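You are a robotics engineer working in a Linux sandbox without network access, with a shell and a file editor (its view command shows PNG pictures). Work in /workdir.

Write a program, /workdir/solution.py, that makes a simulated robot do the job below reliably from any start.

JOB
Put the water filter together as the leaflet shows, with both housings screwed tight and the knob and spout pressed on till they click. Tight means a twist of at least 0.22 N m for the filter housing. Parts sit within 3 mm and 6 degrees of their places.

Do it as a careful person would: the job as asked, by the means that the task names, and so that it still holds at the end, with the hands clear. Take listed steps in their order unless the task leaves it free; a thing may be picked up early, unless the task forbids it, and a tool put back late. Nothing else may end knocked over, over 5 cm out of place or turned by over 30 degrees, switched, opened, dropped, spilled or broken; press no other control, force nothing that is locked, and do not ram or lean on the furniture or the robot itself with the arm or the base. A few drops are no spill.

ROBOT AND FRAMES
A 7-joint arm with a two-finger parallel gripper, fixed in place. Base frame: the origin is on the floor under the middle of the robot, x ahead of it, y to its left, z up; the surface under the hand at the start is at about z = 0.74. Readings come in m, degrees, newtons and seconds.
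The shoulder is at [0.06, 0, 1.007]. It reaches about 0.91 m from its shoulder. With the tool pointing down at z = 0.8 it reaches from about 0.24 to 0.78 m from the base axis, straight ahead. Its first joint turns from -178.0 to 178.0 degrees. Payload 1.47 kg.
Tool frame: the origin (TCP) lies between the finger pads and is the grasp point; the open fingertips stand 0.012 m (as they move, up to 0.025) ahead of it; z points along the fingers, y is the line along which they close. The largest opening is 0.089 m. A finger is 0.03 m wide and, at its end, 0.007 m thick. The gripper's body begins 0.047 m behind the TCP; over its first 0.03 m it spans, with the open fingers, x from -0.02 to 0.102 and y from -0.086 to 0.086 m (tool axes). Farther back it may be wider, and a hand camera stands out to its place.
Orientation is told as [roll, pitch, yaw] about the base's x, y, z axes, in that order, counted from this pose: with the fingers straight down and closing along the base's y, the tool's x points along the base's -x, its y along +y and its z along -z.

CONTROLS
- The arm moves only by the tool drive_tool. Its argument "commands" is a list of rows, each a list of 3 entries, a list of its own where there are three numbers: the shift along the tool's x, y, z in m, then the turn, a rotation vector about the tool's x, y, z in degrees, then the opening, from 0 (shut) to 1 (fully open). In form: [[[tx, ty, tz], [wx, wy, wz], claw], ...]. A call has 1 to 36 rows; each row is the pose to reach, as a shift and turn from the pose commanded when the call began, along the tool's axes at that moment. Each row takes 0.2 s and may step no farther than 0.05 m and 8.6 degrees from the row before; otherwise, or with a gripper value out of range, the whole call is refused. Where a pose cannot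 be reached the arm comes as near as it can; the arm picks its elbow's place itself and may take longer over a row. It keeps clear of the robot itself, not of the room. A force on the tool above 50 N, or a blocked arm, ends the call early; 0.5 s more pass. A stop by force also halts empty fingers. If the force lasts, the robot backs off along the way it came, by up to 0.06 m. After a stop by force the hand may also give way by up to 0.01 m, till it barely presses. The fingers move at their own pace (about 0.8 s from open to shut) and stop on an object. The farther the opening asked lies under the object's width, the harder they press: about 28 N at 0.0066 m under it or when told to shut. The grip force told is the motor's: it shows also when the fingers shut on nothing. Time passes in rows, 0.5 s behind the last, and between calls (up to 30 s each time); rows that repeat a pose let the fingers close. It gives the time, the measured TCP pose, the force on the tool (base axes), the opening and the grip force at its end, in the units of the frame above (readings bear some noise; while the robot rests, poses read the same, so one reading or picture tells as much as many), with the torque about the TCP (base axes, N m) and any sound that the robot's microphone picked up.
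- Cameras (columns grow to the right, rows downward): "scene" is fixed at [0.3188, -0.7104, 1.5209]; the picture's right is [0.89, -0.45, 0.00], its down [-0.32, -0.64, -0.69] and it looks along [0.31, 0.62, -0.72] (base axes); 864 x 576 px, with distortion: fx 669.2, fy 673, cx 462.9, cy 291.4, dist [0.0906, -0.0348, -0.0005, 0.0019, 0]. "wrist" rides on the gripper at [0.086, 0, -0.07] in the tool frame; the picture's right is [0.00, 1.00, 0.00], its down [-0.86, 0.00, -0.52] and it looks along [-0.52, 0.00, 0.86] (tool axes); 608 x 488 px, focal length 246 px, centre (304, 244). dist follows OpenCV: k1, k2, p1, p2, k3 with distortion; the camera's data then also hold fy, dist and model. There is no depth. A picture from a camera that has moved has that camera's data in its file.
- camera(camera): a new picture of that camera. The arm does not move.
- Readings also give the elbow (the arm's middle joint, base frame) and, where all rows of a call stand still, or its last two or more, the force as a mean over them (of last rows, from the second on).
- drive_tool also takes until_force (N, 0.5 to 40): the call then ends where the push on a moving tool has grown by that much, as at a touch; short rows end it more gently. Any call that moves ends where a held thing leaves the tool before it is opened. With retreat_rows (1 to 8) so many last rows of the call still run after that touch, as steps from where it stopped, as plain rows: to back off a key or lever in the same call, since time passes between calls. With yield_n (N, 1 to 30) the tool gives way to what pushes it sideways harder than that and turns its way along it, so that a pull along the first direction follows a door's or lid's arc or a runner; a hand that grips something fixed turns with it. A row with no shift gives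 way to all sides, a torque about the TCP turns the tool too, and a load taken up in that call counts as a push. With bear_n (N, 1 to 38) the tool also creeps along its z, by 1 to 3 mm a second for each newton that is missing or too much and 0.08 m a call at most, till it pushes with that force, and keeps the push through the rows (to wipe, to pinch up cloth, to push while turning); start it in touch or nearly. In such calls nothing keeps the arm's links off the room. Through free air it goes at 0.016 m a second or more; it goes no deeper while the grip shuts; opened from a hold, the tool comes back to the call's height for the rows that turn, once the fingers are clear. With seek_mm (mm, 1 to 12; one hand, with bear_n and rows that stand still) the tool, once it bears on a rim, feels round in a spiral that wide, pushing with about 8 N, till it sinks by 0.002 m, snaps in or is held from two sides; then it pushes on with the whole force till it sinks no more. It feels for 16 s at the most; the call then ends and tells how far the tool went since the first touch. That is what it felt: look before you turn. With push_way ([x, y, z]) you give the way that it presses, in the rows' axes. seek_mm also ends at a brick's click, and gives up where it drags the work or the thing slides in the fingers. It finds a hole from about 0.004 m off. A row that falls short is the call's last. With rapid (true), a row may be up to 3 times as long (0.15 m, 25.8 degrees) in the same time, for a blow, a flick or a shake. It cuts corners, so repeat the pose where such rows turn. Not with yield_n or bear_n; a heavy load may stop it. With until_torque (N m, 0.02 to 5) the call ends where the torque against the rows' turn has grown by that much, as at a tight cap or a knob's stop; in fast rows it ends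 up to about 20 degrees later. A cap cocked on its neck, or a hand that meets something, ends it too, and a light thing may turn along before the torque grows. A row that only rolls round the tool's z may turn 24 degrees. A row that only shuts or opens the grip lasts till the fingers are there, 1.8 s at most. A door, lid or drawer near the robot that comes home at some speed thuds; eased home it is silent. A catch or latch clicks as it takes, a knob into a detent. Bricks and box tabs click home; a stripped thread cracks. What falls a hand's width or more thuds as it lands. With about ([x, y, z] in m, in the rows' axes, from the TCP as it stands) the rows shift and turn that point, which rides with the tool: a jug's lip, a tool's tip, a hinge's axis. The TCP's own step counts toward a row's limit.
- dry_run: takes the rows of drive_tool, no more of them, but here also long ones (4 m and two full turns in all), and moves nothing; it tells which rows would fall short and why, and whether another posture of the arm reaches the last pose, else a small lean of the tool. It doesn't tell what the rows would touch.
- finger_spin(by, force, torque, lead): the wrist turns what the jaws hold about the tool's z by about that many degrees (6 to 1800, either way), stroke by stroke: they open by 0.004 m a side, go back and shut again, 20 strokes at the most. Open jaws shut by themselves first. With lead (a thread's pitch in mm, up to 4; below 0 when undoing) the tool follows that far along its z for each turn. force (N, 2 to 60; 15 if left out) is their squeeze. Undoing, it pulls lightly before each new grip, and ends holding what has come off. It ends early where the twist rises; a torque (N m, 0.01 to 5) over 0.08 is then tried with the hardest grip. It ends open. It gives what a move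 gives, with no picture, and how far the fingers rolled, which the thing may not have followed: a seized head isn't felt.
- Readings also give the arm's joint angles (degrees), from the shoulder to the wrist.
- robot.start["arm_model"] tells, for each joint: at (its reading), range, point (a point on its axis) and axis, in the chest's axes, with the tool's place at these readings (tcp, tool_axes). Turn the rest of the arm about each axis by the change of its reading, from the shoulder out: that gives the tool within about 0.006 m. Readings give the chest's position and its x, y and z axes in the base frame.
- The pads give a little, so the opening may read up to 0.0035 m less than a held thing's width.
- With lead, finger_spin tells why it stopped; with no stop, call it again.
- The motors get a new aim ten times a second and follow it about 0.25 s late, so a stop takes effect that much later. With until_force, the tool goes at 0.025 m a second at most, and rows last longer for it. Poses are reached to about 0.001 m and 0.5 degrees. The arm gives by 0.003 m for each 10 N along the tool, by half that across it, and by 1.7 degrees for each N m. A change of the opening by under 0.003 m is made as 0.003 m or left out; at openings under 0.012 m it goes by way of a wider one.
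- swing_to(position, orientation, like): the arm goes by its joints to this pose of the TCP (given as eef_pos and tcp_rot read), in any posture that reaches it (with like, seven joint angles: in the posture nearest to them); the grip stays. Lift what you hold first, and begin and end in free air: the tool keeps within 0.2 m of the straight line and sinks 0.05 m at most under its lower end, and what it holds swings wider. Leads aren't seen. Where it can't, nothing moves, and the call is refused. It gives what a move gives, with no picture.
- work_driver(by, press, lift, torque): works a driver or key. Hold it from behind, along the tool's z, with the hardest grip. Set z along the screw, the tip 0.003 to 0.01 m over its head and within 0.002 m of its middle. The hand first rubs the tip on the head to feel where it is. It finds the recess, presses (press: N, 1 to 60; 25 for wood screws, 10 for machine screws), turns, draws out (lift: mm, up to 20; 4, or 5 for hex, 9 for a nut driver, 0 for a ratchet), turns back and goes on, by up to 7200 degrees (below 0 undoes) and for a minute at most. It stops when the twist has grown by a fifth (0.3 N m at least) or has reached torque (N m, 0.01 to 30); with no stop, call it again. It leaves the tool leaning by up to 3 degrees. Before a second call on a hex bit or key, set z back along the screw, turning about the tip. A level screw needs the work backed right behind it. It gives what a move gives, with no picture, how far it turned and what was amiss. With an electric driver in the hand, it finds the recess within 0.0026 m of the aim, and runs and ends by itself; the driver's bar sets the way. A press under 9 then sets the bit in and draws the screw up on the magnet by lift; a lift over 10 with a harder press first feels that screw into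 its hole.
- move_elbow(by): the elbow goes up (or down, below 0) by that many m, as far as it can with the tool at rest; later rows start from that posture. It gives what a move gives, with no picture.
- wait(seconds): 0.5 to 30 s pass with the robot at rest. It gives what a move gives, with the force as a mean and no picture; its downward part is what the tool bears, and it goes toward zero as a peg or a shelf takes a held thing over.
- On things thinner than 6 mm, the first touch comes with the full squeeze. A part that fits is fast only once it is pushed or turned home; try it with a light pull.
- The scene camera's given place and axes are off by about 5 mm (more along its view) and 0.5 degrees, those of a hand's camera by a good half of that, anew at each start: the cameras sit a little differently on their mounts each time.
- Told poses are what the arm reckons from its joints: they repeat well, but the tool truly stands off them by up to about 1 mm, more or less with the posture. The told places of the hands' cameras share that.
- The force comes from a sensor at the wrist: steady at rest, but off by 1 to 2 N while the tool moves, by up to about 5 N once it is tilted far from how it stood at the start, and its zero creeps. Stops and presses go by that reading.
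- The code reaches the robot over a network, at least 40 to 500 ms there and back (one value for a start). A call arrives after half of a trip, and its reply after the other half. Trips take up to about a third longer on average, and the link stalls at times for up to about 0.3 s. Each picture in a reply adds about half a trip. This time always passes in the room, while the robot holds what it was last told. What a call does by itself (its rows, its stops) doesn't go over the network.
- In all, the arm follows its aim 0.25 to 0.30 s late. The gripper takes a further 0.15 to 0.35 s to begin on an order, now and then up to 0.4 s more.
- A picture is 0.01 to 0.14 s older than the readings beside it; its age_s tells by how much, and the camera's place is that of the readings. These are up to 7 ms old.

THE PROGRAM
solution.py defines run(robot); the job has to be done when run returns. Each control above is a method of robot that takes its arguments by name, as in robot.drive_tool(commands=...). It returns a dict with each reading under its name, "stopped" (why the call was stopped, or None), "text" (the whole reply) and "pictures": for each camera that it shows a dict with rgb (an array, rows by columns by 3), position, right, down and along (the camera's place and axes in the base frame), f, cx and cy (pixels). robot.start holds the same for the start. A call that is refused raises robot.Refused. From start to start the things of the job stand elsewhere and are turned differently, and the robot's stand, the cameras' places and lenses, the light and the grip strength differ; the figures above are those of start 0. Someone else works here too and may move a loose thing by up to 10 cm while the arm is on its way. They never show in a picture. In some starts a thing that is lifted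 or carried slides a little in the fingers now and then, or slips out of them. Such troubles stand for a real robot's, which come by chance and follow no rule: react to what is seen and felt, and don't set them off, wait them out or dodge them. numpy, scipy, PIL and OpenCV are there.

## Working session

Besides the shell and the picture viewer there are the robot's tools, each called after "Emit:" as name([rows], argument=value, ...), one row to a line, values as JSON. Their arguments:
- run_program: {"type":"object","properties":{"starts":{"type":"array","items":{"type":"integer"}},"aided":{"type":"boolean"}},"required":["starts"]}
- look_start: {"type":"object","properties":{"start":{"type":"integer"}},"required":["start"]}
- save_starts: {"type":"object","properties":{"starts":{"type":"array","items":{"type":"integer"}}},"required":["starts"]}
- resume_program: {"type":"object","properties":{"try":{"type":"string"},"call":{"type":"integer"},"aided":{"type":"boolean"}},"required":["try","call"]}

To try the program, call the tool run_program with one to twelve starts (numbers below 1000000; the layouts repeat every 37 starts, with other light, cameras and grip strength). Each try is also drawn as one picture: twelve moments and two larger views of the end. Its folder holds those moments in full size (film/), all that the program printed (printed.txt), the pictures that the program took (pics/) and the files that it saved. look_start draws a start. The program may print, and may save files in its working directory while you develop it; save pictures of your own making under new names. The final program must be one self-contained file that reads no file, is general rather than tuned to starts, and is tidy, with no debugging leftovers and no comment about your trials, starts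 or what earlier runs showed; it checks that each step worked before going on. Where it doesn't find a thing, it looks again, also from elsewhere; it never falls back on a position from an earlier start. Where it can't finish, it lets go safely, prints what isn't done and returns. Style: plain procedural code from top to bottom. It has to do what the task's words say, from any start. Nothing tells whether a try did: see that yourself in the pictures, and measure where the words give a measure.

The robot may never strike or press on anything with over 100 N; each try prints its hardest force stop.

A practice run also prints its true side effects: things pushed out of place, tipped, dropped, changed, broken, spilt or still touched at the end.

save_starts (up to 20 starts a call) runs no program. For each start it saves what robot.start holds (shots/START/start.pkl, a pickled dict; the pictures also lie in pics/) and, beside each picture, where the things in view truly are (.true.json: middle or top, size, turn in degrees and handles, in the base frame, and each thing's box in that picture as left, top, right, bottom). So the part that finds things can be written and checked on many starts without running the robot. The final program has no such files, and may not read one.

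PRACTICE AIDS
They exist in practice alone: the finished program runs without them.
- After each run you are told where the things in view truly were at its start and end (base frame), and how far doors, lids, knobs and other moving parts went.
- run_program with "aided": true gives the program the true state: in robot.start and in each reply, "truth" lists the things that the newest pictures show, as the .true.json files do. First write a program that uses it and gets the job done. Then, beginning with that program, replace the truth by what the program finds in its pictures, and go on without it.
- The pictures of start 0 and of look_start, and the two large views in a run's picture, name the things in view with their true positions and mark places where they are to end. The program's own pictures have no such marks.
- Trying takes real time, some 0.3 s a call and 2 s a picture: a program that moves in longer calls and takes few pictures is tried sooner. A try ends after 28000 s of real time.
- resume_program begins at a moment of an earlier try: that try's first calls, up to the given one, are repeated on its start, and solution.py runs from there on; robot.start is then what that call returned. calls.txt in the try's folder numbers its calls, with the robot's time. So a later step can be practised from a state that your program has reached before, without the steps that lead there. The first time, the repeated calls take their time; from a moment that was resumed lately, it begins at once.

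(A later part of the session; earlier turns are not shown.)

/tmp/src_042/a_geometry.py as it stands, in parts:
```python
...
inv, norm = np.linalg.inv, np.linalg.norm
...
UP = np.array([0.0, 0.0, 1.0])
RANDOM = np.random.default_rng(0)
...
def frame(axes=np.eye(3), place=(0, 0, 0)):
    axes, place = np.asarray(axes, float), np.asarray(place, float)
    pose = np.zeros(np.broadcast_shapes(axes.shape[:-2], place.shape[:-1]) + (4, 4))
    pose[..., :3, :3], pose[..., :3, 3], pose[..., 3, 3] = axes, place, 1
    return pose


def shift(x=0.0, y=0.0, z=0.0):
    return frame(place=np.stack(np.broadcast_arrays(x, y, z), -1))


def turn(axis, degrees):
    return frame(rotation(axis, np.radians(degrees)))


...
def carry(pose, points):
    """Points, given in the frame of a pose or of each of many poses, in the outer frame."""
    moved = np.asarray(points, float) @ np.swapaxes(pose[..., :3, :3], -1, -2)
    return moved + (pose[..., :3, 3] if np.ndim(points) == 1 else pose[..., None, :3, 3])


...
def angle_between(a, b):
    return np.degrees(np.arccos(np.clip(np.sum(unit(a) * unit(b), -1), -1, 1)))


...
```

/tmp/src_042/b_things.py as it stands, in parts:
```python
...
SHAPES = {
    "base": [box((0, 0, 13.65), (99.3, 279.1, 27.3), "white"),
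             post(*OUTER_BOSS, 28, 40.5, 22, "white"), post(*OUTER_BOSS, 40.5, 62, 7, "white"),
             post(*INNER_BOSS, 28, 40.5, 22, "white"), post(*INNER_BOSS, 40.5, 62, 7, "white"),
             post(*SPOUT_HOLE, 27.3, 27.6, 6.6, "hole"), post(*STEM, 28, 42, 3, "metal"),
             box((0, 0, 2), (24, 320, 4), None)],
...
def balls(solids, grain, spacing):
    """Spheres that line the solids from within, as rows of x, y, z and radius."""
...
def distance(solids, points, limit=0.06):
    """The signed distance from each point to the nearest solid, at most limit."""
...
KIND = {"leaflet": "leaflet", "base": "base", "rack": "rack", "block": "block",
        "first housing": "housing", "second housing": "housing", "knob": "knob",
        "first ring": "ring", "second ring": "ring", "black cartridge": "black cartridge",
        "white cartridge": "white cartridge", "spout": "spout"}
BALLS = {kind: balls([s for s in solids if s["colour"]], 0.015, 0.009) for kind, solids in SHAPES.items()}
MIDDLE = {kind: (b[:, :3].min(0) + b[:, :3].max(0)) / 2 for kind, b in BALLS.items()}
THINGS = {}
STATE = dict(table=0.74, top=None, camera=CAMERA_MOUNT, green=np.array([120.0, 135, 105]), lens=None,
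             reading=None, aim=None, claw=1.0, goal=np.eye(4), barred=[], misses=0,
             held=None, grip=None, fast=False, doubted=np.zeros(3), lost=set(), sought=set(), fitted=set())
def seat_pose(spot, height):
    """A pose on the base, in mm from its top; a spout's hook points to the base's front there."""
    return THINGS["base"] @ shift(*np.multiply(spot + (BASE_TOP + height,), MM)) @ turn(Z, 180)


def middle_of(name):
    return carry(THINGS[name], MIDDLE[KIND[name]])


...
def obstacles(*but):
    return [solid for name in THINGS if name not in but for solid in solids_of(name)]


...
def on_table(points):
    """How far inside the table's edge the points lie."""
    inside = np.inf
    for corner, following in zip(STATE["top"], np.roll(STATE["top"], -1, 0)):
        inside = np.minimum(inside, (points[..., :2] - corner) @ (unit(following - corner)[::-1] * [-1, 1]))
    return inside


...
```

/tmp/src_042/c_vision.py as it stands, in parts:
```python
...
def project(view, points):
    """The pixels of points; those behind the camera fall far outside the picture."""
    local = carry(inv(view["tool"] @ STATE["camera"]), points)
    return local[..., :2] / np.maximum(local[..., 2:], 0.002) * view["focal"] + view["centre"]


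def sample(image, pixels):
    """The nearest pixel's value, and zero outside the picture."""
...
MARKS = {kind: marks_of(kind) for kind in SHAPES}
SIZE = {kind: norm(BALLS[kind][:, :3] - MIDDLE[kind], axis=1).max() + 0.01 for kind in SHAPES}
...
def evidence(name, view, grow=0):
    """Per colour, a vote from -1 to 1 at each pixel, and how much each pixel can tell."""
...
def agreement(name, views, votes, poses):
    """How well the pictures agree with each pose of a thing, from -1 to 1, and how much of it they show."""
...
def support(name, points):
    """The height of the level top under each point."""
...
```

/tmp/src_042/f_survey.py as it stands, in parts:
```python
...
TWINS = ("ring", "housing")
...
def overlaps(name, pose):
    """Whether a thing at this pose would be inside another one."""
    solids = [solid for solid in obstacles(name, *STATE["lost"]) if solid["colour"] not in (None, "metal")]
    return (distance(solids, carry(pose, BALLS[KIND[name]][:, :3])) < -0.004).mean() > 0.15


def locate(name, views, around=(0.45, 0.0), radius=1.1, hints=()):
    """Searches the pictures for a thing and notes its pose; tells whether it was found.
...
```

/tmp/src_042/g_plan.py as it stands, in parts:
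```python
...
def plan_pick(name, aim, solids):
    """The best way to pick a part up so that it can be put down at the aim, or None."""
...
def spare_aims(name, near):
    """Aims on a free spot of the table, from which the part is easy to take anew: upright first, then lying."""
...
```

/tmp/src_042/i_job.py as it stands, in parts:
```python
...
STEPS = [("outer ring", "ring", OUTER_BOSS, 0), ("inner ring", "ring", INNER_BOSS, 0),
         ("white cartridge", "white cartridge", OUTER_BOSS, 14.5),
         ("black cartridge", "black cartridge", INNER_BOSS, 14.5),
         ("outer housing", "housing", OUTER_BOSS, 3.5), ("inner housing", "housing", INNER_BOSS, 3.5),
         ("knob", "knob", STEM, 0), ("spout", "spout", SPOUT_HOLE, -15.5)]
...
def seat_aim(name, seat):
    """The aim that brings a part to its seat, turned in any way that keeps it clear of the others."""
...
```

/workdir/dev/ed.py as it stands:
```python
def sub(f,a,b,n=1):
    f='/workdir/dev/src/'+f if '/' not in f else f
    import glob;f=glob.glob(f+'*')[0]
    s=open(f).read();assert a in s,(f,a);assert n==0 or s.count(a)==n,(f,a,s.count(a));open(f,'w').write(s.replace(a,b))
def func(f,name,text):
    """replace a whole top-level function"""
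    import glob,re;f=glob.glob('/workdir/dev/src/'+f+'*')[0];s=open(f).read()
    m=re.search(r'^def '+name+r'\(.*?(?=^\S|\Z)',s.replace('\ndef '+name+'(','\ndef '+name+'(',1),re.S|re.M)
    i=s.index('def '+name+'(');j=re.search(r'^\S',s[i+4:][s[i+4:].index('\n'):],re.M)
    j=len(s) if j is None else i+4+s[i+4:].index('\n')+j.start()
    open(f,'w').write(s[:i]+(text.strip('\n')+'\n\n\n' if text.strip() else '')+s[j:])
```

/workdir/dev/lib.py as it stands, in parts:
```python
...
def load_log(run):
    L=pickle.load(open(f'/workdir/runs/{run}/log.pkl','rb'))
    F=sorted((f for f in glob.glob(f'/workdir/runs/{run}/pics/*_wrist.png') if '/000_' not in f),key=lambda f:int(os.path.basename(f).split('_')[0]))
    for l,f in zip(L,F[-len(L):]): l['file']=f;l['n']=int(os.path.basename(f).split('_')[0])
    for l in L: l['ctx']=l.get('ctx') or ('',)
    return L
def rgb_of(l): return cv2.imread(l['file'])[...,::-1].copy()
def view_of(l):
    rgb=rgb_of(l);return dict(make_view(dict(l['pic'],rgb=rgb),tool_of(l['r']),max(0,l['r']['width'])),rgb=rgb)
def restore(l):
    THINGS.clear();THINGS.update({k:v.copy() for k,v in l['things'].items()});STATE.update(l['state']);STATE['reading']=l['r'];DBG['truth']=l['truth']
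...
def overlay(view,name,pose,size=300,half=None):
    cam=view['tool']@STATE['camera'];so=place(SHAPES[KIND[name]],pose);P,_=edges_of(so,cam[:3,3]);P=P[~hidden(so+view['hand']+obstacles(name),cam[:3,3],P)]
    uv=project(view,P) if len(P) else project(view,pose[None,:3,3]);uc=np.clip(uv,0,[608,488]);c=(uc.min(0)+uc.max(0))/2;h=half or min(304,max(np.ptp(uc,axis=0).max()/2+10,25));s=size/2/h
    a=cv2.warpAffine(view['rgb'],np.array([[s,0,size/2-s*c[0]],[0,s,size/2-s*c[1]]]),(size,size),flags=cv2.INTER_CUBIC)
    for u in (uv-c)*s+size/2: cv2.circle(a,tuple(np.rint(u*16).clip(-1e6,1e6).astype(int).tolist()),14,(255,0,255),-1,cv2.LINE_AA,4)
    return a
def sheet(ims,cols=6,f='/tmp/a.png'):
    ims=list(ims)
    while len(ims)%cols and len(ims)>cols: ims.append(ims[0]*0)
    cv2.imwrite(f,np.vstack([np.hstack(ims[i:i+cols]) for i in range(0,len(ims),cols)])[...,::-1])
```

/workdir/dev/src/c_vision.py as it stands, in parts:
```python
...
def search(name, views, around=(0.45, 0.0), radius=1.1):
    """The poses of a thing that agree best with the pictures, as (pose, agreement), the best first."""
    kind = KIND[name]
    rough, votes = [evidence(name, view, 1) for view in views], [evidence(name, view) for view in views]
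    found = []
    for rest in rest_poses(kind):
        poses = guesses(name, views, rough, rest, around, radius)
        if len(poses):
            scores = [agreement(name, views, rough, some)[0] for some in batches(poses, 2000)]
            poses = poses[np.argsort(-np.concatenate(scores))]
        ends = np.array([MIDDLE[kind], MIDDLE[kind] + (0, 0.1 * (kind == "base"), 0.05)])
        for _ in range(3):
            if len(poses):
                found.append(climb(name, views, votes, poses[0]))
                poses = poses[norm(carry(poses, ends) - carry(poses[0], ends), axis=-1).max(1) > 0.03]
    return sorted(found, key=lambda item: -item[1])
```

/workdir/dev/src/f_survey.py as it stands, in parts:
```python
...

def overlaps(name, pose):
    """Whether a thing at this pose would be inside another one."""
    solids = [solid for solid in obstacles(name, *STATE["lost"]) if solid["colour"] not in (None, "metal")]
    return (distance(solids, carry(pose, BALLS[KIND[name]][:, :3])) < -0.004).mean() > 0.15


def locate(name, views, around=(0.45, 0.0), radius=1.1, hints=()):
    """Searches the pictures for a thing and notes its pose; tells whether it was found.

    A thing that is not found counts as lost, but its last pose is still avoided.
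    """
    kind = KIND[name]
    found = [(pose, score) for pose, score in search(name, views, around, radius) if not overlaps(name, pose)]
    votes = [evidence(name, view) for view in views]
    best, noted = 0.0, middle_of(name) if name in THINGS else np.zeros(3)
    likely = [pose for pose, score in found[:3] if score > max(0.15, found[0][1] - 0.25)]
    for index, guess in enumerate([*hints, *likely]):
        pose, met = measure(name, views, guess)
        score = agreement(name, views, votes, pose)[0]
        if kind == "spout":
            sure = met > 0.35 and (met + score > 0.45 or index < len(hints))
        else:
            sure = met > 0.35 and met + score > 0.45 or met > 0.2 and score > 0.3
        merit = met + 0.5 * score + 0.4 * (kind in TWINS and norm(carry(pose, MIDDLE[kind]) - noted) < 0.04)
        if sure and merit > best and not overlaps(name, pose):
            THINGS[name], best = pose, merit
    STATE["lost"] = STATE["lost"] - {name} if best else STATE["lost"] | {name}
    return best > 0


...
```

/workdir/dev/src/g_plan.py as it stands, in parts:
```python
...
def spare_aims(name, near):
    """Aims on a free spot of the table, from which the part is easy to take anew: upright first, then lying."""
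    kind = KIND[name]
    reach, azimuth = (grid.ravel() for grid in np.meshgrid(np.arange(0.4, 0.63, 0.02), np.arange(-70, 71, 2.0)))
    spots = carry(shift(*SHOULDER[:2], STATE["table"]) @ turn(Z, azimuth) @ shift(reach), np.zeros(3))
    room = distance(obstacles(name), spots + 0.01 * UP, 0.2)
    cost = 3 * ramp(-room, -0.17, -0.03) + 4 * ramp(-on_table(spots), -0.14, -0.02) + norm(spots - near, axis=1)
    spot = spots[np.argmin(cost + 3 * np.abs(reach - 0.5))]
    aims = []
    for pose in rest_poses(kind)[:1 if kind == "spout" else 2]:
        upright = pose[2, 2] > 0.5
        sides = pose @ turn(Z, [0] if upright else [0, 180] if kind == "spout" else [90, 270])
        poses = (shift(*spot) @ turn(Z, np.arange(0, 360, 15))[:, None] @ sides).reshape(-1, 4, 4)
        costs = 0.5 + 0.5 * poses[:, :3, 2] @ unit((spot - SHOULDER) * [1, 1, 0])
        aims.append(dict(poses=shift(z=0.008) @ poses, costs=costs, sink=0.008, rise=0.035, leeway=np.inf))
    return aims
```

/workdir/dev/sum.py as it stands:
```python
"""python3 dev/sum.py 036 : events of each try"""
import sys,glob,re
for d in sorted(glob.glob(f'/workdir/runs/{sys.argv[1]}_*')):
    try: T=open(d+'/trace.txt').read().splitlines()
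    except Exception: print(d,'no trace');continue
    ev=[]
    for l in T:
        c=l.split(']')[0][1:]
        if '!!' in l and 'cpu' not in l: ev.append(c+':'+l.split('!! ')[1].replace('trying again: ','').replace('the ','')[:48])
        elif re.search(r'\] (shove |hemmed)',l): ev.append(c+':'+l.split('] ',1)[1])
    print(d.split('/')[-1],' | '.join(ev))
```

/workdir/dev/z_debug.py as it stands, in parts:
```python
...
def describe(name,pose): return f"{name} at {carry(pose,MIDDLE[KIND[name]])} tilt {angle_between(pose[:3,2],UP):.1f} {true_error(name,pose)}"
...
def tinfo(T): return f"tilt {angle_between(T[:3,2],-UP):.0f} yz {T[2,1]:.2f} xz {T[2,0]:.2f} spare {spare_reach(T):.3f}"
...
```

Emit:
run_program(starts=[50,53,56,57,59,60,61,62,63,64,69], aided=true)

```text
start 50: the program ran to its end; ended at 1280 s after 630 calls; force stops 0; side effects: none; picture: runs/042_start50/film.png
truly, at the start (base frame, m): sealing ring middle [0.538, -0.206, 0.754], turned -89.0 degrees; white filter cartridge middle [0.478, -0.045, 0.787], turned 101.0 degrees; sealing ring middle [0.543, -0.278, 0.754], turned -92.0 degrees; black filter cartridge middle [0.562, 0.27, 0.787], turned -33.0 degrees; filter housing middle [0.819, 0.325, 0.768], turned -71.0 degrees; filter housing middle [0.7, 0.121, 0.768], turned -105.0 degrees; spout middle [0.73, -0.041, 0.751], turned 72.0 degrees; tap knob middle [0.426, -0.295, 0.751], turned 18.0 degrees
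truly, at the end (base frame, m): sealing ring middle [0.589, 0.142, 0.77], turned -89.0 degrees; white filter cartridge middle [0.591, 0.142, 0.83], turned 95.0 degrees; sealing ring middle [0.59, 0.054, 0.77], turned -102.0 degrees; black filter cartridge middle [0.591, 0.054, 0.83], turned -105.0 degrees; filter housing middle [0.59, 0.054, 0.839], turned -104.0 degrees; filter housing middle [0.59, 0.142, 0.839], turned 138.0 degrees; spout middle [0.587, -0.015, 0.831], turned -93.0 degrees; tap knob middle [0.572, -0.06, 0.779], turned 14.0 degrees
trying again: stopped in row 9: the held thing left the tool; the commanded pose is now the measured one
trying again: stopped in row 7: the held thing left the tool; the commanded pose is now the measured one
the filter is put together
cpu 89 pics 95

start 53: the program ran to its end; ended at 1327 s after 610 calls; force stops 0; side effects: none; picture: runs/042_start53/film.png
truly, at the start (base frame, m): sealing ring middle [0.54, -0.145, 0.754], turned -90.0 degrees; white filter cartridge middle [0.558, 0.475, 0.787], turned -90.0 degrees; sealing ring middle [0.541, -0.232, 0.754], turned -86.0 degrees; black filter cartridge middle [0.531, 0.558, 0.787], turned -85.0 degrees; filter housing middle [0.508, 0.191, 0.768], turned -142.0 degrees; filter housing middle [0.426, 0.401, 0.768], turned -25.0 degrees; spout middle [0.766, 0.114, 0.751], turned -37.0 degrees; tap knob middle [0.733, -0.05, 0.751], turned -98.0 degrees
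truly, at the end (base frame, m): sealing ring middle [0.59, 0.192, 0.77], turned -67.0 degrees; white filter cartridge middle [0.591, 0.192, 0.83], turned -85.0 degrees; sealing ring middle [0.59, 0.104, 0.77], turned -83.0 degrees; black filter cartridge middle [0.589, 0.104, 0.83], turned -90.0 degrees; filter housing middle [0.59, 0.192, 0.839], turned 153.0 degrees; filter housing middle [0.59, 0.104, 0.839], turned 58.0 degrees; spout middle [0.587, 0.034, 0.831], turned -90.0 degrees; tap knob middle [0.572, -0.01, 0.779], turned -107.0 degrees
trying again: stopped in row 4: the held thing left the tool; the commanded pose is now the measured one
trying again: the fingers missed the first ring
trying again: stopped in row 9: the held thing left the tool; the commanded pose is now the measured one
trying again: the fingers missed the knob
the filter is put together
cpu 99 pics 105

start 56: the program ran to its end; ended at 1074 s after 585 calls; force stops 0; side effects: none; picture: runs/042_start56/film.png
truly, at the start (base frame, m): sealing ring middle [0.54, -0.195, 0.754], turned -90.0 degrees; white filter cartridge middle [0.439, 0.057, 0.787], turned -62.0 degrees; sealing ring middle [0.539, -0.288, 0.754], turned -90.0 degrees; black filter cartridge middle [0.47, 0.218, 0.787], turned -96.0 degrees; filter housing middle [0.69, 0.022, 0.768], turned 34.0 degrees; filter housing middle [0.642, 0.282, 0.768], turned 59.0 degrees; spout middle [0.782, -0.166, 0.751], turned -98.0 degrees; tap knob middle [0.515, -0.079, 0.751], turned 143.0 degrees
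truly, at the end (base frame, m): sealing ring middle [0.59, 0.142, 0.77], turned -83.0 degrees; white filter cartridge middle [0.589, 0.142, 0.83], turned -57.0 degrees; sealing ring middle [0.59, 0.054, 0.77], turned -87.0 degrees; black filter cartridge middle [0.591, 0.054, 0.83], turned -96.0 degrees; filter housing middle [0.59, 0.054, 0.839], turned -123.0 degrees; filter housing middle [0.59, 0.142, 0.839], turned 108.0 degrees; spout middle [0.587, -0.016, 0.831], turned -90.0 degrees; tap knob middle [0.572, -0.06, 0.779], turned 144.0 degrees
trying again: the fingers missed the second ring
trying again: the hand met something on its way to the second housing
the filter is put together
cpu 94 pics 90

start 57: the program ran to its end; ended at 1117 s after 586 calls; force stops 0; side effects: none; picture: runs/042_start57/film.png
truly, at the start (base frame, m): sealing ring middle [0.315, -0.591, 0.754], turned -135.0 degrees; white filter cartridge middle [0.373, -0.365, 0.787], turned -68.0 degrees; sealing ring middle [0.251, -0.654, 0.754], turned -135.0 degrees; black filter cartridge middle [0.637, -0.267, 0.787], turned 155.0 degrees; filter housing middle [0.487, -0.278, 0.768], turned 32.0 degrees; filter housing middle [0.717, -0.48, 0.768], turned -155.0 degrees; spout middle [0.639, -0.417, 0.751], turned 35.0 degrees; tap knob middle [0.136, -0.539, 0.751], turned 10.0 degrees
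truly, at the end (base frame, m): sealing ring middle [0.588, -0.387, 0.77], turned -151.0 degrees; white filter cartridge middle [0.589, -0.388, 0.83], turned -62.0 degrees; sealing ring middle [0.526, -0.45, 0.77], turned -149.0 degrees; black filter cartridge middle [0.526, -0.45, 0.83], turned 160.0 degrees; filter housing middle [0.588, -0.388, 0.839], turned 62.0 degrees; filter housing middle [0.526, -0.45, 0.839], turned -119.0 degrees; spout middle [0.474, -0.497, 0.831], turned -135.0 degrees; tap knob middle [0.433, -0.518, 0.779], turned 7.0 degrees
trying again: the fingers missed the knob
the filter is put together
cpu 90 pics 94

start 59: the program ran to its end; ended at 1090 s after 570 calls; force stops 0; side effects: none; picture: runs/042_start59/film.png
truly, at the start (base frame, m): sealing ring middle [0.536, -0.002, 0.754], turned -89.0 degrees; white filter cartridge middle [0.673, 0.354, 0.787], turned 35.0 degrees; sealing ring middle [0.539, -0.085, 0.754], turned -92.0 degrees; black filter cartridge middle [0.547, 0.637, 0.787], turned -140.0 degrees; filter housing middle [0.496, 0.297, 0.768], turned 90.0 degrees; filter housing middle [0.703, 0.568, 0.768], turned -131.0 degrees; spout middle [0.685, -0.001, 0.751], turned 113.0 degrees; tap knob middle [0.723, -0.141, 0.751], turned 135.0 degrees
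truly, at the end (base frame, m): sealing ring middle [0.59, 0.342, 0.77], turned -97.0 degrees; white filter cartridge middle [0.59, 0.343, 0.83], turned 35.0 degrees; sealing ring middle [0.59, 0.254, 0.77], turned -85.0 degrees; black filter cartridge middle [0.59, 0.255, 0.83], turned -146.0 degrees; filter housing middle [0.59, 0.342, 0.839], turned 129.0 degrees; filter housing middle [0.59, 0.254, 0.839], turned -98.0 degrees; spout middle [0.587, 0.185, 0.831], turned -91.0 degrees; tap knob middle [0.572, 0.14, 0.779], turned 130.0 degrees
trying again: the second housing is no longer where it was
the filter is put together
cpu 99 pics 94

start 60: the program ran to its end; ended at 1830 s after 1067 calls; force stops 0; side effects: none; picture: runs/042_start60/film.png
truly, at the start (base frame, m): sealing ring middle [0.59, 0.315, 0.754], turned -45.0 degrees; white filter cartridge middle [0.367, 0.478, 0.787], turned 82.0 degrees; sealing ring middle [0.654, 0.251, 0.754], turned -45.0 degrees; black filter cartridge middle [0.438, 0.744, 0.787], turned 137.0 degrees; filter housing middle [0.274, 0.644, 0.768], turned 116.0 degrees; filter housing middle [0.558, 0.636, 0.768], turned 105.0 degrees; spout middle [0.399, 0.323, 0.751], turned -151.0 degrees; tap knob middle [0.583, 0.485, 0.751], turned 114.0 degrees
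truly, at the end (base frame, m): sealing ring middle [0.388, 0.588, 0.77], turned -35.0 degrees; white filter cartridge middle [0.388, 0.588, 0.83], turned 81.0 degrees; sealing ring middle [0.449, 0.526, 0.77], turned -34.0 degrees; black filter cartridge middle [0.449, 0.526, 0.83], turned 137.0 degrees; filter housing middle [0.387, 0.588, 0.839], turned -13.0 degrees; filter housing middle [0.45, 0.526, 0.839], turned 151.0 degrees; spout middle [0.497, 0.474, 0.831], turned -45.0 degrees; tap knob middle [0.518, 0.433, 0.779], turned 124.0 degrees
trying again: the first ring is no longer where it was
the spout does not go in, and is taken anew
the spout does not go in, and is taken anew
the spout does not go in, and is taken anew
trying again: it found no way there; nothing moved
the filter is put together
cpu 113 pics 110

start 61: the program ran to its end; ended at 1616 s after 939 calls; force stops 0; side effects: none; picture: runs/042_start61/film.png
truly, at the start (base frame, m): sealing ring middle [0.54, -0.195, 0.754], turned -90.0 degrees; white filter cartridge middle [0.512, 0.331, 0.787], turned -112.0 degrees; sealing ring middle [0.54, -0.285, 0.754], turned -90.0 degrees; black filter cartridge middle [0.645, 0.236, 0.787], turned 175.0 degrees; filter housing middle [0.463, 0.414, 0.768], turned 42.0 degrees; filter housing middle [0.706, 0.095, 0.768], turned -16.0 degrees; spout middle [0.638, -0.183, 0.751], turned -105.0 degrees; tap knob middle [0.783, 0.109, 0.751], turned 135.0 degrees
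truly, at the end (base frame, m): sealing ring middle [0.591, 0.142, 0.77], turned -87.0 degrees; white filter cartridge middle [0.59, 0.143, 0.83], turned -107.0 degrees; sealing ring middle [0.589, 0.054, 0.77], turned -90.0 degrees; black filter cartridge middle [0.591, 0.054, 0.83], turned 175.0 degrees; filter housing middle [0.59, 0.054, 0.839], turned -88.0 degrees; filter housing middle [0.59, 0.142, 0.839], turned 174.0 degrees; spout middle [0.632, -0.018, 0.767], turned -64.0 degrees; tap knob middle [0.572, -0.06, 0.779], turned 140.0 degrees
trying again: stopped in row 7: the held thing left the tool; the commanded pose is now the measured one
trying again: the spout could not be measured
trying again: the spout could not be measured
trying again: the spout could not be measured
not done: spout
cpu 157 pics 226

start 62: the program ran to its end; ended at 941 s after 494 calls; force stops 0; side effects: none; picture: runs/042_start62/film.png
truly, at the start (base frame, m): sealing ring middle [0.54, -0.295, 0.754], turned -90.0 degrees; white filter cartridge middle [0.617, 0.344, 0.787], turned 45.0 degrees; sealing ring middle [0.539, -0.383, 0.754], turned -89.0 degrees; black filter cartridge middle [0.685, -0.056, 0.787], turned 20.0 degrees; filter housing middle [0.458, -0.028, 0.768], turned 88.0 degrees; filter housing middle [0.52, 0.167, 0.768], turned -52.0 degrees; spout middle [0.737, -0.325, 0.751], turned -105.0 degrees; tap knob middle [0.476, -0.32, 0.751], turned -92.0 degrees
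truly, at the end (base frame, m): sealing ring middle [0.59, 0.042, 0.77], turned -98.0 degrees; white filter cartridge middle [0.59, 0.042, 0.83], turned 45.0 degrees; sealing ring middle [0.589, -0.046, 0.77], turned -83.0 degrees; black filter cartridge middle [0.59, -0.046, 0.83], turned 34.0 degrees; filter housing middle [0.59, -0.046, 0.839], turned -95.0 degrees; filter housing middle [0.59, 0.042, 0.839], turned 152.0 degrees; spout middle [0.587, -0.116, 0.831], turned -89.0 degrees; tap knob middle [0.572, -0.16, 0.779], turned -87.0 degrees
the filter is put together
cpu 84 pics 82

start 63: the program ran to its end; ended at 1108 s after 525 calls; force stops 0; side effects: none; picture: runs/042_start63/film.png
truly, at the start (base frame, m): sealing ring middle [0.589, -0.296, 0.754], turned -91.0 degrees; white filter cartridge middle [0.55, 0.065, 0.787], turned -97.0 degrees; sealing ring middle [0.59, -0.385, 0.754], turned -90.0 degrees; black filter cartridge middle [0.508, 0.208, 0.787], turned 80.0 degrees; filter housing middle [0.655, 0.173, 0.768], turned 105.0 degrees; filter housing middle [0.673, 0.338, 0.768], turned 31.0 degrees; spout middle [0.717, -0.266, 0.751], turned -66.0 degrees; tap knob middle [0.498, -0.069, 0.751], turned 52.0 degrees
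truly, at the end (base frame, m): sealing ring middle [0.64, 0.042, 0.77], turned -83.0 degrees; white filter cartridge middle [0.641, 0.042, 0.83], turned -91.0 degrees; sealing ring middle [0.64, -0.046, 0.77], turned -89.0 degrees; black filter cartridge middle [0.64, -0.046, 0.83], turned 75.0 degrees; filter housing middle [0.64, 0.042, 0.839], turned 124.0 degrees; filter housing middle [0.64, -0.046, 0.839], turned -105.0 degrees; spout middle [0.637, -0.116, 0.831], turned -90.0 degrees; tap knob middle [0.622, -0.16, 0.779], turned 47.0 degrees
the filter is put together
cpu 91 pics 84

start 64: the program ran to its end; ended at 958 s after 483 calls; force stops 0; side effects: none; picture: runs/042_start64/film.png
truly, at the start (base frame, m): sealing ring middle [0.54, -0.195, 0.754], turned -90.0 degrees; white filter cartridge middle [0.614, 0.315, 0.787], turned 122.0 degrees; sealing ring middle [0.54, -0.285, 0.754], turned -90.0 degrees; black filter cartridge middle [0.365, 0.166, 0.787], turned 109.0 degrees; filter housing middle [0.727, 0.129, 0.768], turned 37.0 degrees; filter housing middle [0.517, 0.463, 0.768], turned -4.0 degrees; spout middle [0.652, -0.248, 0.751], turned 175.0 degrees; tap knob middle [0.693, -0.067, 0.751], turned 152.0 degrees
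truly, at the end (base frame, m): sealing ring middle [0.59, 0.142, 0.77], turned -82.0 degrees; white filter cartridge middle [0.591, 0.142, 0.83], turned 123.0 degrees; sealing ring middle [0.59, 0.055, 0.77], turned -93.0 degrees; black filter cartridge middle [0.59, 0.055, 0.83], turned 60.0 degrees; filter housing middle [0.59, 0.142, 0.839], turned 107.0 degrees; filter housing middle [0.59, 0.054, 0.839], turned -92.0 degrees; spout middle [0.587, -0.016, 0.831], turned -90.0 degrees; tap knob middle [0.572, -0.06, 0.779], turned 148.0 degrees
the filter is put together
cpu 81 pics 79

start 69: the program ran to its end; ended at 1043 s after 545 calls; force stops 0; side effects: none; picture: runs/042_start69/film.png
truly, at the start (base frame, m): sealing ring middle [0.54, -0.245, 0.754], turned -90.0 degrees; white filter cartridge middle [0.747, 0.053, 0.787], turned -72.0 degrees; sealing ring middle [0.54, -0.335, 0.754], turned -90.0 degrees; black filter cartridge middle [0.433, 0.098, 0.787], turned -88.0 degrees; filter housing middle [0.682, -0.055, 0.768], turned 72.0 degrees; filter housing middle [0.577, 0.225, 0.768], turned -37.0 degrees; spout middle [0.699, -0.304, 0.751], turned 72.0 degrees; tap knob middle [0.571, -0.431, 0.751], turned 17.0 degrees
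truly, at the end (base frame, m): sealing ring middle [0.59, 0.092, 0.77], turned -87.0 degrees; white filter cartridge middle [0.59, 0.092, 0.83], turned -72.0 degrees; sealing ring middle [0.59, 0.004, 0.77], turned -96.0 degrees; black filter cartridge middle [0.591, 0.004, 0.83], turned -83.0 degrees; filter housing middle [0.59, 0.004, 0.839], turned 29.0 degrees; filter housing middle [0.59, 0.092, 0.839], turned 106.0 degrees; spout middle [0.587, -0.066, 0.831], turned -90.0 degrees; tap knob middle [0.572, -0.11, 0.779], turned 11.0 degrees
trying again: stopped in row 6: the held thing left the tool; the commanded pose is now the measured one
the filter is put together
cpu 94 pics 92
```

```bash
cd /workdir; python3 dev/sum.py 042 | grep -E "start(61|60|57|53|56)" | cut -c1-330; cat > /tmp/t71.py <<'EOF'
exec(open('/workdir/dev/lib.py').read())
L=load_log('042_start61')
S=[l for l in L if l['ctx'][:2]==('inspect','spout')]
_print([l['call'] for l in S]);_print([t for t in S[-1]['truth'] if 'spout' in t['name']])
sheet([cv2.resize(rgb_of(l),None,fx=.66,fy=.66,interpolation=cv2.INTER_AREA) for l in S[2:10]],4)
for l in S[2:14:2]: restore(l);_print(l['call'],describe('spout',THINGS['spout']),STATE['lost'])
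EOF
python3 /tmp/t71.py
```

```text
042_start53 67:stopped in row 4: held thing left tool; commande | 100:fingers missed first ring | 348:stopped in row 9: held thing left tool; commande | 442:fingers missed knob | 610:filter is put together
042_start56 106:fingers missed second ring | 334:hand met something on its way to second housing | 585:filter is put together
042_start57 162:hemmed ['spout'] 3s | 411:fingers missed knob | 586:filter is put together
042_start60 105:first ring is no longer where it was | 193:hemmed ['knob'] 4s | 620:spout does not go in, and is taken anew | 786:spout does not go in, and is taken anew | 953:spout does not go in, and is taken anew | 1059:it found no way there; nothing moved | 1063:filter is put together
042_start61 453:stopped in row 7: held thing left tool; commande | 614:spout could not be measured | 774:spout could not be measured | 934:spout could not be measured | 939:not done: spout
[433, 438, 501, 504, 507, 510, 514, 557, 560, 564, 607, 610, 614, 659, 662, 665, 668, 672, 715, 718, 723, 767, 770, 774, 819, 822, 825, 828, 832, 875, 878, 883, 927, 930, 934]
[{'name': 'spout', 'centre': [0.632, -0.018, 0.767], 'size': [0.028, 0.07, 0.157], 'yaw': -64.0, 'tilt': 72, 'foot_top_z': [0.721, 0.813]}]
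501 spout at [ 0.6001 -0.0512  0.7983] tilt 30.9 err [-28.5 -31.5  33.7] true tilt 72 yaw -64.0 {'spout'}
507 spout at [ 0.6001 -0.0512  0.7983] tilt 30.9 err [-28.5 -31.5  33.7] true tilt 72 yaw -64.0 {'spout'}
514 spout at [ 0.6001 -0.0512  0.7983] tilt 30.9 err [-28.5 -31.5  33.7] true tilt 72 yaw -64.0 {'spout'}
560 spout at [ 0.6001 -0.0512  0.7983] tilt 30.9 err [-28.5 -31.5  33.7] true tilt 72 yaw -64.0 {'spout'}
607 spout at [ 0.6001 -0.0512  0.7983] tilt 30.9 err [-28.5 -31.5  33.7] true tilt 72 yaw -64.0 {'spout'}
614 spout at [ 0.6001 -0.0512  0.7983] tilt 30.9 err [-28.5 -31.5  33.7] true tilt 72 yaw -64.0 {'spout'}
```

View /tmp/a.png

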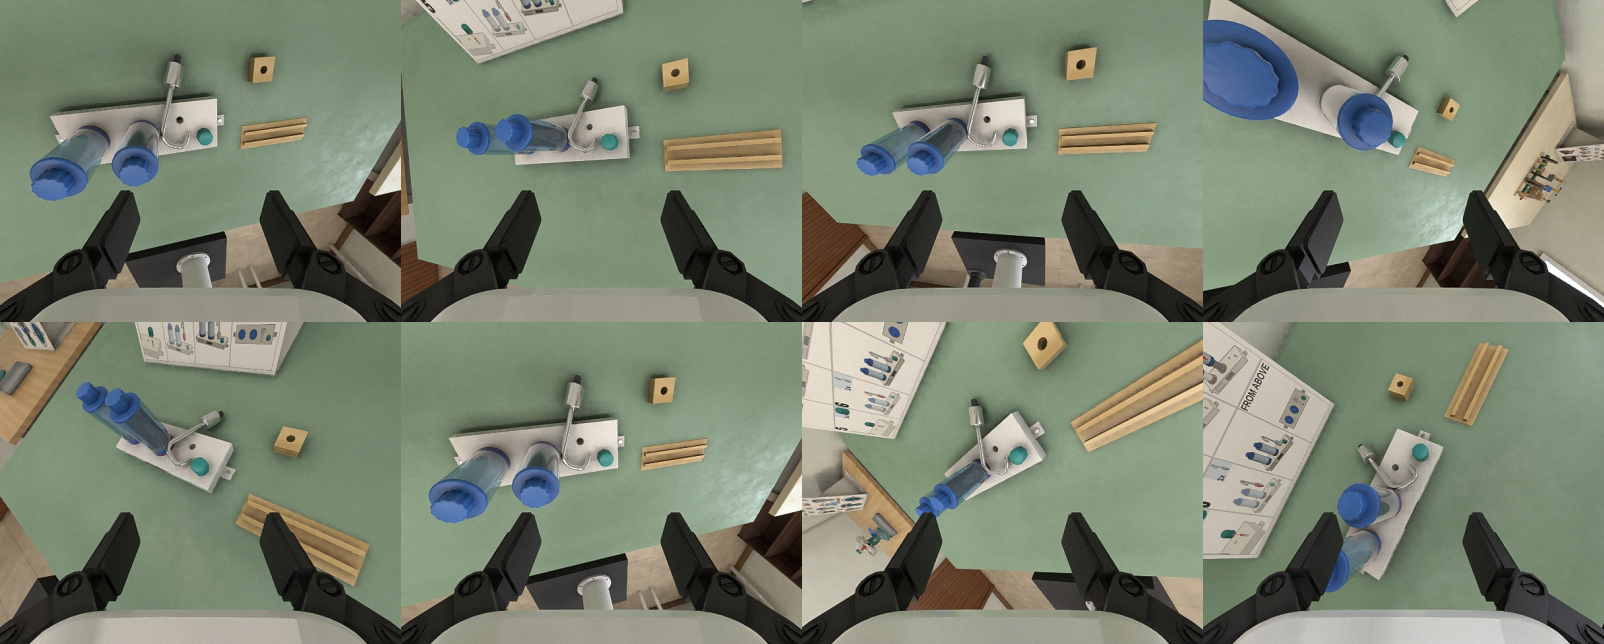

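```bash
cd /workdir; python3 - <<'EOF'
exec(open('dev/ed.py').read())
func('b_','rest_poses','''
def rest_poses(kind, slope=0):
    """The ways a thing can rest on a level top, with its middle over the origin; with slope, one end is propped up."""
    tips = [] if slope else [np.eye(4)]
    if kind in ("white cartridge", "black cartridge", "housing", "knob"):
        tips.append(turn(X, 90 - slope))
    if kind == "spout":
        tips = [turn(X, 93.6 - slope), turn(X, 93.6 - slope) @ turn(Z, 180)]
    poses, spheres = [], balls([solid for solid in SHAPES[kind] if solid["colour"]], 0.002, 0.005)
    for tip in tips:
        x, y, _ = carry(tip, MIDDLE[kind])
        poses.append(shift(-x, -y, (spheres[:, 3] - carry(tip, spheres[:, :3])[:, 2]).max()) @ tip)
    return poses
''')
func('c_','guesses','''
def guesses(name, views, votes, rest, propped, around, radius):
    """Poses of a resting thing, spread over the places where its main colour shows."""
    kind = KIND[name]
    steps = np.arange(-radius, radius, max(0.004, SIZE[kind] / 18))
    grid = np.stack(np.meshgrid(around[0] + steps, around[1] + steps, [STATE["table"]]), -1).reshape(-1, 3)
    grid = grid[on_table(grid) > 0]
    anchor = dict(spout=(0, 0, 0.033), ring=(0.025, 0, 0.002), leaflet=(0.015, 0, 0.026)).get(kind, MIDDLE[kind])
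    anchor = carry(rest, anchor)
    spots = np.c_[grid[:, :2], anchor[2] + (grid[:, 2] if propped else support(name, grid))]
    fits = sum(sample(vote[MARKS[kind][0][0]], project(view, spots))[:, 0] for view, vote in zip(views, votes))
    yaws = turn(Z, np.arange(0, 360, 6.0 if SIZE[kind] > 0.07 else 15.0))
    spot, yaw = np.divmod(RANDOM.permutation(np.sum(fits > 0.2) * len(yaws))[:30000], len(yaws))
    poses = frame(place=grid[fits > 0.2][spot]) @ yaws[yaw] @ shift(*-anchor[:2]) @ rest
    if not propped:
        poses[:, 2, 3] += support(name, carry(poses, MIDDLE[kind])) - STATE["table"]
    return poses
''')
sub('c_','''    for rest in rest_poses(kind):
        poses = guesses(name, views, rough, rest, around, radius)
''','''    slopes = (0, 21, -17) if name in STATE["lost"] else (0,)
    for rest, slope in [(rest, slope) for slope in slopes for rest in rest_poses(kind, slope)]:
        poses = guesses(name, views, rough, rest, slope != 0, around, radius)
''')
sub('f_',"found[:3] if score","found[:6 if name in STATE[\"lost\"] else 3] if score")
EOF
cat > /tmp/t72.py <<'EOF'
exec(open('/workdir/dev/lib.py').read())
L=load_log('042_start61')
S=[l for l in L if l['ctx'][:2]==('inspect','spout')]
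F=[l for l in L if l['ctx'][0]=='find_missing']
om=measure
def measure(n,v,g):
    p,m=om(n,v,g);VERB and _print('    ',describe(n,g)[9:],'->',describe(n,p)[9:],round(m,2));return p,m
for k,G in enumerate([S[2:4],S[4:7],S[7:10],S[10:13],S[13:15],S[15:18],F[:4],F[4:9],F[9:13]]):
    VERB=k in(1,6)
    restore(G[-1]);V=[view_of(l) for l in G];t0=time.time()
    ok=locate('spout',V,middle_of('spout'),0.15) if k<6 else locate('spout',V)
    _print(ok,describe('spout',THINGS['spout']),round(time.time()-t0,1))
EOF
python3 /tmp/t72.py | sed 's/  */ /g; s/true tilt 72 yaw -64.0//g'
```

```text
True spout at [ 0.6314 -0.0206 0.7694] tilt 72.5 err [1.1 1.5 2.8]  1.4
 [0.7247 0.012 0.7741] tilt 72.5 err [92.6 25.6 6.8]  -> [0.7275 0.0084 0.769 ] tilt 80.6 err [95.4 21.9 1.5]  0.27
 [ 0.7256 -0.0315 0.774 ] tilt 72.6 err [93. -9.1 7.3]  -> [ 0.7276 -0.0355 0.7734] tilt 73.2 err [ 95.3 -13.1 7. ]  0.23
 [ 0.7263 -0.0072 0.7748] tilt 72.7 err [93.1 6.5 7.6]  -> [ 0.7294 -0.0088 0.7753] tilt 77.5 err [96.1 4.9 8. ]  0.24
 [ 0.7267 -0.0249 0.7741] tilt 72.1 err [93.4 -2.7 7.5]  -> [ 0.7301 -0.0273 0.7715] tilt 75.5 err [97.1 -4.9 4.5]  0.2
 [0.6518 0.0238 0.774 ] tilt 72.4 err [18.2 37.7 7.4]  -> [0.6514 0.0252 0.7751] tilt 71.8 err [17.7 39.1 8.5]  0.65
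 [ 0.634 -0.0225 0.775 ] tilt 72.5 err [ 3.5 -0.3 7.7]  -> [ 0.6315 -0.0222 0.7729] tilt 71.9 err [ 1.1 -0. 6.1]  0.64
True spout at [0.6514 0.0252 0.7751] tilt 71.8 err [17.7 39.1 8.5]  2.0
True spout at [0.651 0.025 0.7753] tilt 71.3 err [17.3 38.9 8.7]  1.9
True spout at [ 0.6313 -0.0224 0.7714] tilt 72.0 err [ 1. -0.2 4.7]  2.1
True spout at [0.6508 0.0253 0.7744] tilt 71.7 err [17.1 39.2 7.8]  1.3
True spout at [0.6512 0.0251 0.7749] tilt 72.0 err [17.5 39. 8.3]  1.9
 [0.6106 0.0261 0.7745] tilt 72.6 err [-17. 44.5 7.3]  -> [0.6067 0.0357 0.7766] tilt 75.6 err [-20.9 54. 8.7]  0.33
 [0.607 0.029 0.7826] tilt 93.5 err [-20.6 46.6 15.3]  -> [0.6056 0.0369 0.7774] tilt 99.9 err [-22.1 54.4 9.6]  0.25
False spout at [ 0.6001 -0.0512 0.7983] tilt 30.9 err [-28.5 -31.5 33.7]  1.8
False spout at [ 0.6001 -0.0512 0.7983] tilt 30.9 err [-28.5 -31.5 33.7]  2.3
False spout at [ 0.6001 -0.0512 0.7983] tilt 30.9 err [-28.5 -31.5 33.7]  2.2
```

```bash
cd /workdir; cat > /tmp/t73.py <<'EOF'
exec(open('/workdir/dev/lib.py').read())
L=load_log('042_start61')
S=[l for l in L if l['ctx'][:2]==('inspect','spout')]
om=measure;C=[]
def measure(n,v,g):
    p,m=om(n,v,g);C.append((m,p));return p,m
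G=S[4:7];restore(G[-1]);V=[view_of(l) for l in G]
locate('spout',V,middle_of('spout'),0.15);votes=[evidence('spout',v) for v in V]
C.sort(key=lambda c:-c[0]);ims=[]
for m,p in C[:2]:
    _print(m,agreement('spout',V,votes,p),describe('spout',p))
    ims+=[overlay(v,'spout',p,330) for v in V]
sheet(ims,3)
EOF
python3 /tmp/t73.py
```

```text
0.6532271 (np.float32(0.24397646), array(1.4441, dtype=float32)) spout at [0.6522 0.0247 0.7776] tilt 71.7 err [18.4 38.6 10.5] true tilt 72 yaw -64.0
0.63449067 (np.float32(0.23023137), array(1.3769, dtype=float32)) spout at [ 0.6315 -0.0221  0.7728] tilt 71.9 err [1.1 0.  6.1] true tilt 72 yaw -64.0
```

View /tmp/a.png

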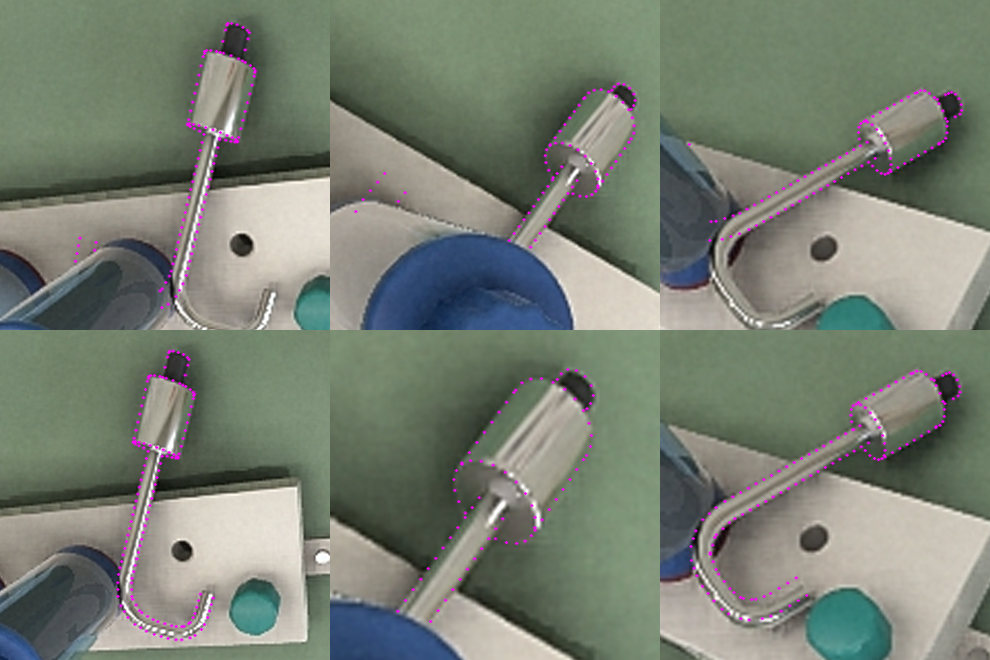

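```bash
cd /workdir; python3 - <<'EOF'
exec(open('dev/ed.py').read())
func('f_','overlaps','''
def overlap(name, pose, depth=0.004):
    """The share of a thing that would, at this pose, be that deep inside other things."""
    solids = [solid for solid in obstacles(name, *STATE["lost"]) if solid["colour"] not in (None, "metal")]
    return (distance(solids, carry(pose, BALLS[KIND[name]][:, :3])) < -depth).mean()
''')
sub('f_',"if not overlaps(name, pose)]","if overlap(name, pose) < 0.15]")
sub('f_','''        merit = met + 0.5 * score + 0.4 * (kind in TWINS and norm(carry(pose, MIDDLE[kind]) - noted) < 0.04)
        if sure and merit > best and not overlaps(name, pose):
''','''        merit = met + 0.5 * score - min(2 * overlap(name, pose, 0), 0.2) * (kind == "spout")
        merit += 0.4 * (kind in TWINS and norm(carry(pose, MIDDLE[kind]) - noted) < 0.04)
        if sure and merit > best and overlap(name, pose) < 0.15:
''')
EOF
sed -i 's/VERB=k in(1,6)/VERB=0/' /tmp/t72.py; cat >> /tmp/t72.py <<'EOF'
    if ok and k<3:
        _print('overlap',overlap('spout',THINGS['spout'],0));STATE['barred']=[];n='spout';seat=seat_pose(*STEPS[-1][2:])
        for aim in [seat_aim(n,seat)]+spare_aims(n,carry(THINGS["base"], (-0.2, 0, 0))):
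            r=plan_pick(n,aim,obstacles(n));_print(r and f"cost {r['cost']:.2f} w {r['width']:.3f}/{r['opening']:.3f} lean {angle_between(r['grip'][:3,2],-UP):.0f} tcp {r['grip'][:3,3]*1e3} "+tinfo(r['tool']))
restore(L[-1]);_print('seated',overlap('spout',seat,0),overlap('spout',seat@shift(z=0.002),0))
EOF
python3 /tmp/t72.py | sed 's/  */ /g; s/true tilt 72 yaw -64.0//g'; grep -n "overlaps" dev/src/* dev/*.py
```

```text
True spout at [ 0.6314 -0.0206 0.7694] tilt 72.5 err [1.1 1.5 2.8]  1.3
overlap 0.0
cost 2.17 w 0.028/0.044 lean 70 tcp [ 4.3122 16.0933 50.0641] tilt 23 yz 0.39 xz -0.02 spare 0.157
cost 0.47 w 0.028/0.044 lean 70 tcp [ 0. 16.661 43.3974] tilt 9 yz -0.15 xz 0.04 spare 0.129
True spout at [ 0.6315 -0.0222 0.7729] tilt 71.9 err [ 1.1 -0. 6.1]  2.3
overlap 0.0
cost 2.07 w 0.028/0.044 lean 70 tcp [ 4.3122 16.0933 50.0641] tilt 21 yz 0.35 xz -0.01 spare 0.151
cost 0.31 w 0.028/0.044 lean 70 tcp [ 0. 16.661 43.3974] tilt 7 yz -0.11 xz 0.03 spare 0.123
True spout at [ 0.631 -0.0212 0.7695] tilt 71.3 err [0.7 0.8 3.4]  2.0
overlap 0.0
cost 2.30 w 0.028/0.044 lean 60 tcp [ 0. 15.3549 52.8651] tilt 18 yz -0.24 xz 0.18 spare 0.178
cost 0.56 w 0.028/0.044 lean 70 tcp [ 0. 19.7392 41.6069] tilt 14 yz -0.24 xz 0.01 spare 0.130
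True spout at [ 0.6313 -0.0224 0.7714] tilt 72.0 err [ 1. -0.2 4.7]  2.1
True spout at [ 0.6316 -0.0228 0.7752] tilt 71.4 err [ 1.1 -0.6 8.1]  1.3
True spout at [ 0.6312 -0.0215 0.772 ] tilt 72.7 err [0.8 0.6 5.3]  2.0
False spout at [ 0.6001 -0.0512 0.7983] tilt 30.9 err [-28.5 -31.5 33.7]  1.8
False spout at [ 0.6001 -0.0512 0.7983] tilt 30.9 err [-28.5 -31.5 33.7]  2.4
False spout at [ 0.6001 -0.0512 0.7983] tilt 30.9 err [-28.5 -31.5 33.7]  2.4
seated 0.07692307692307693 0.07692307692307693
```

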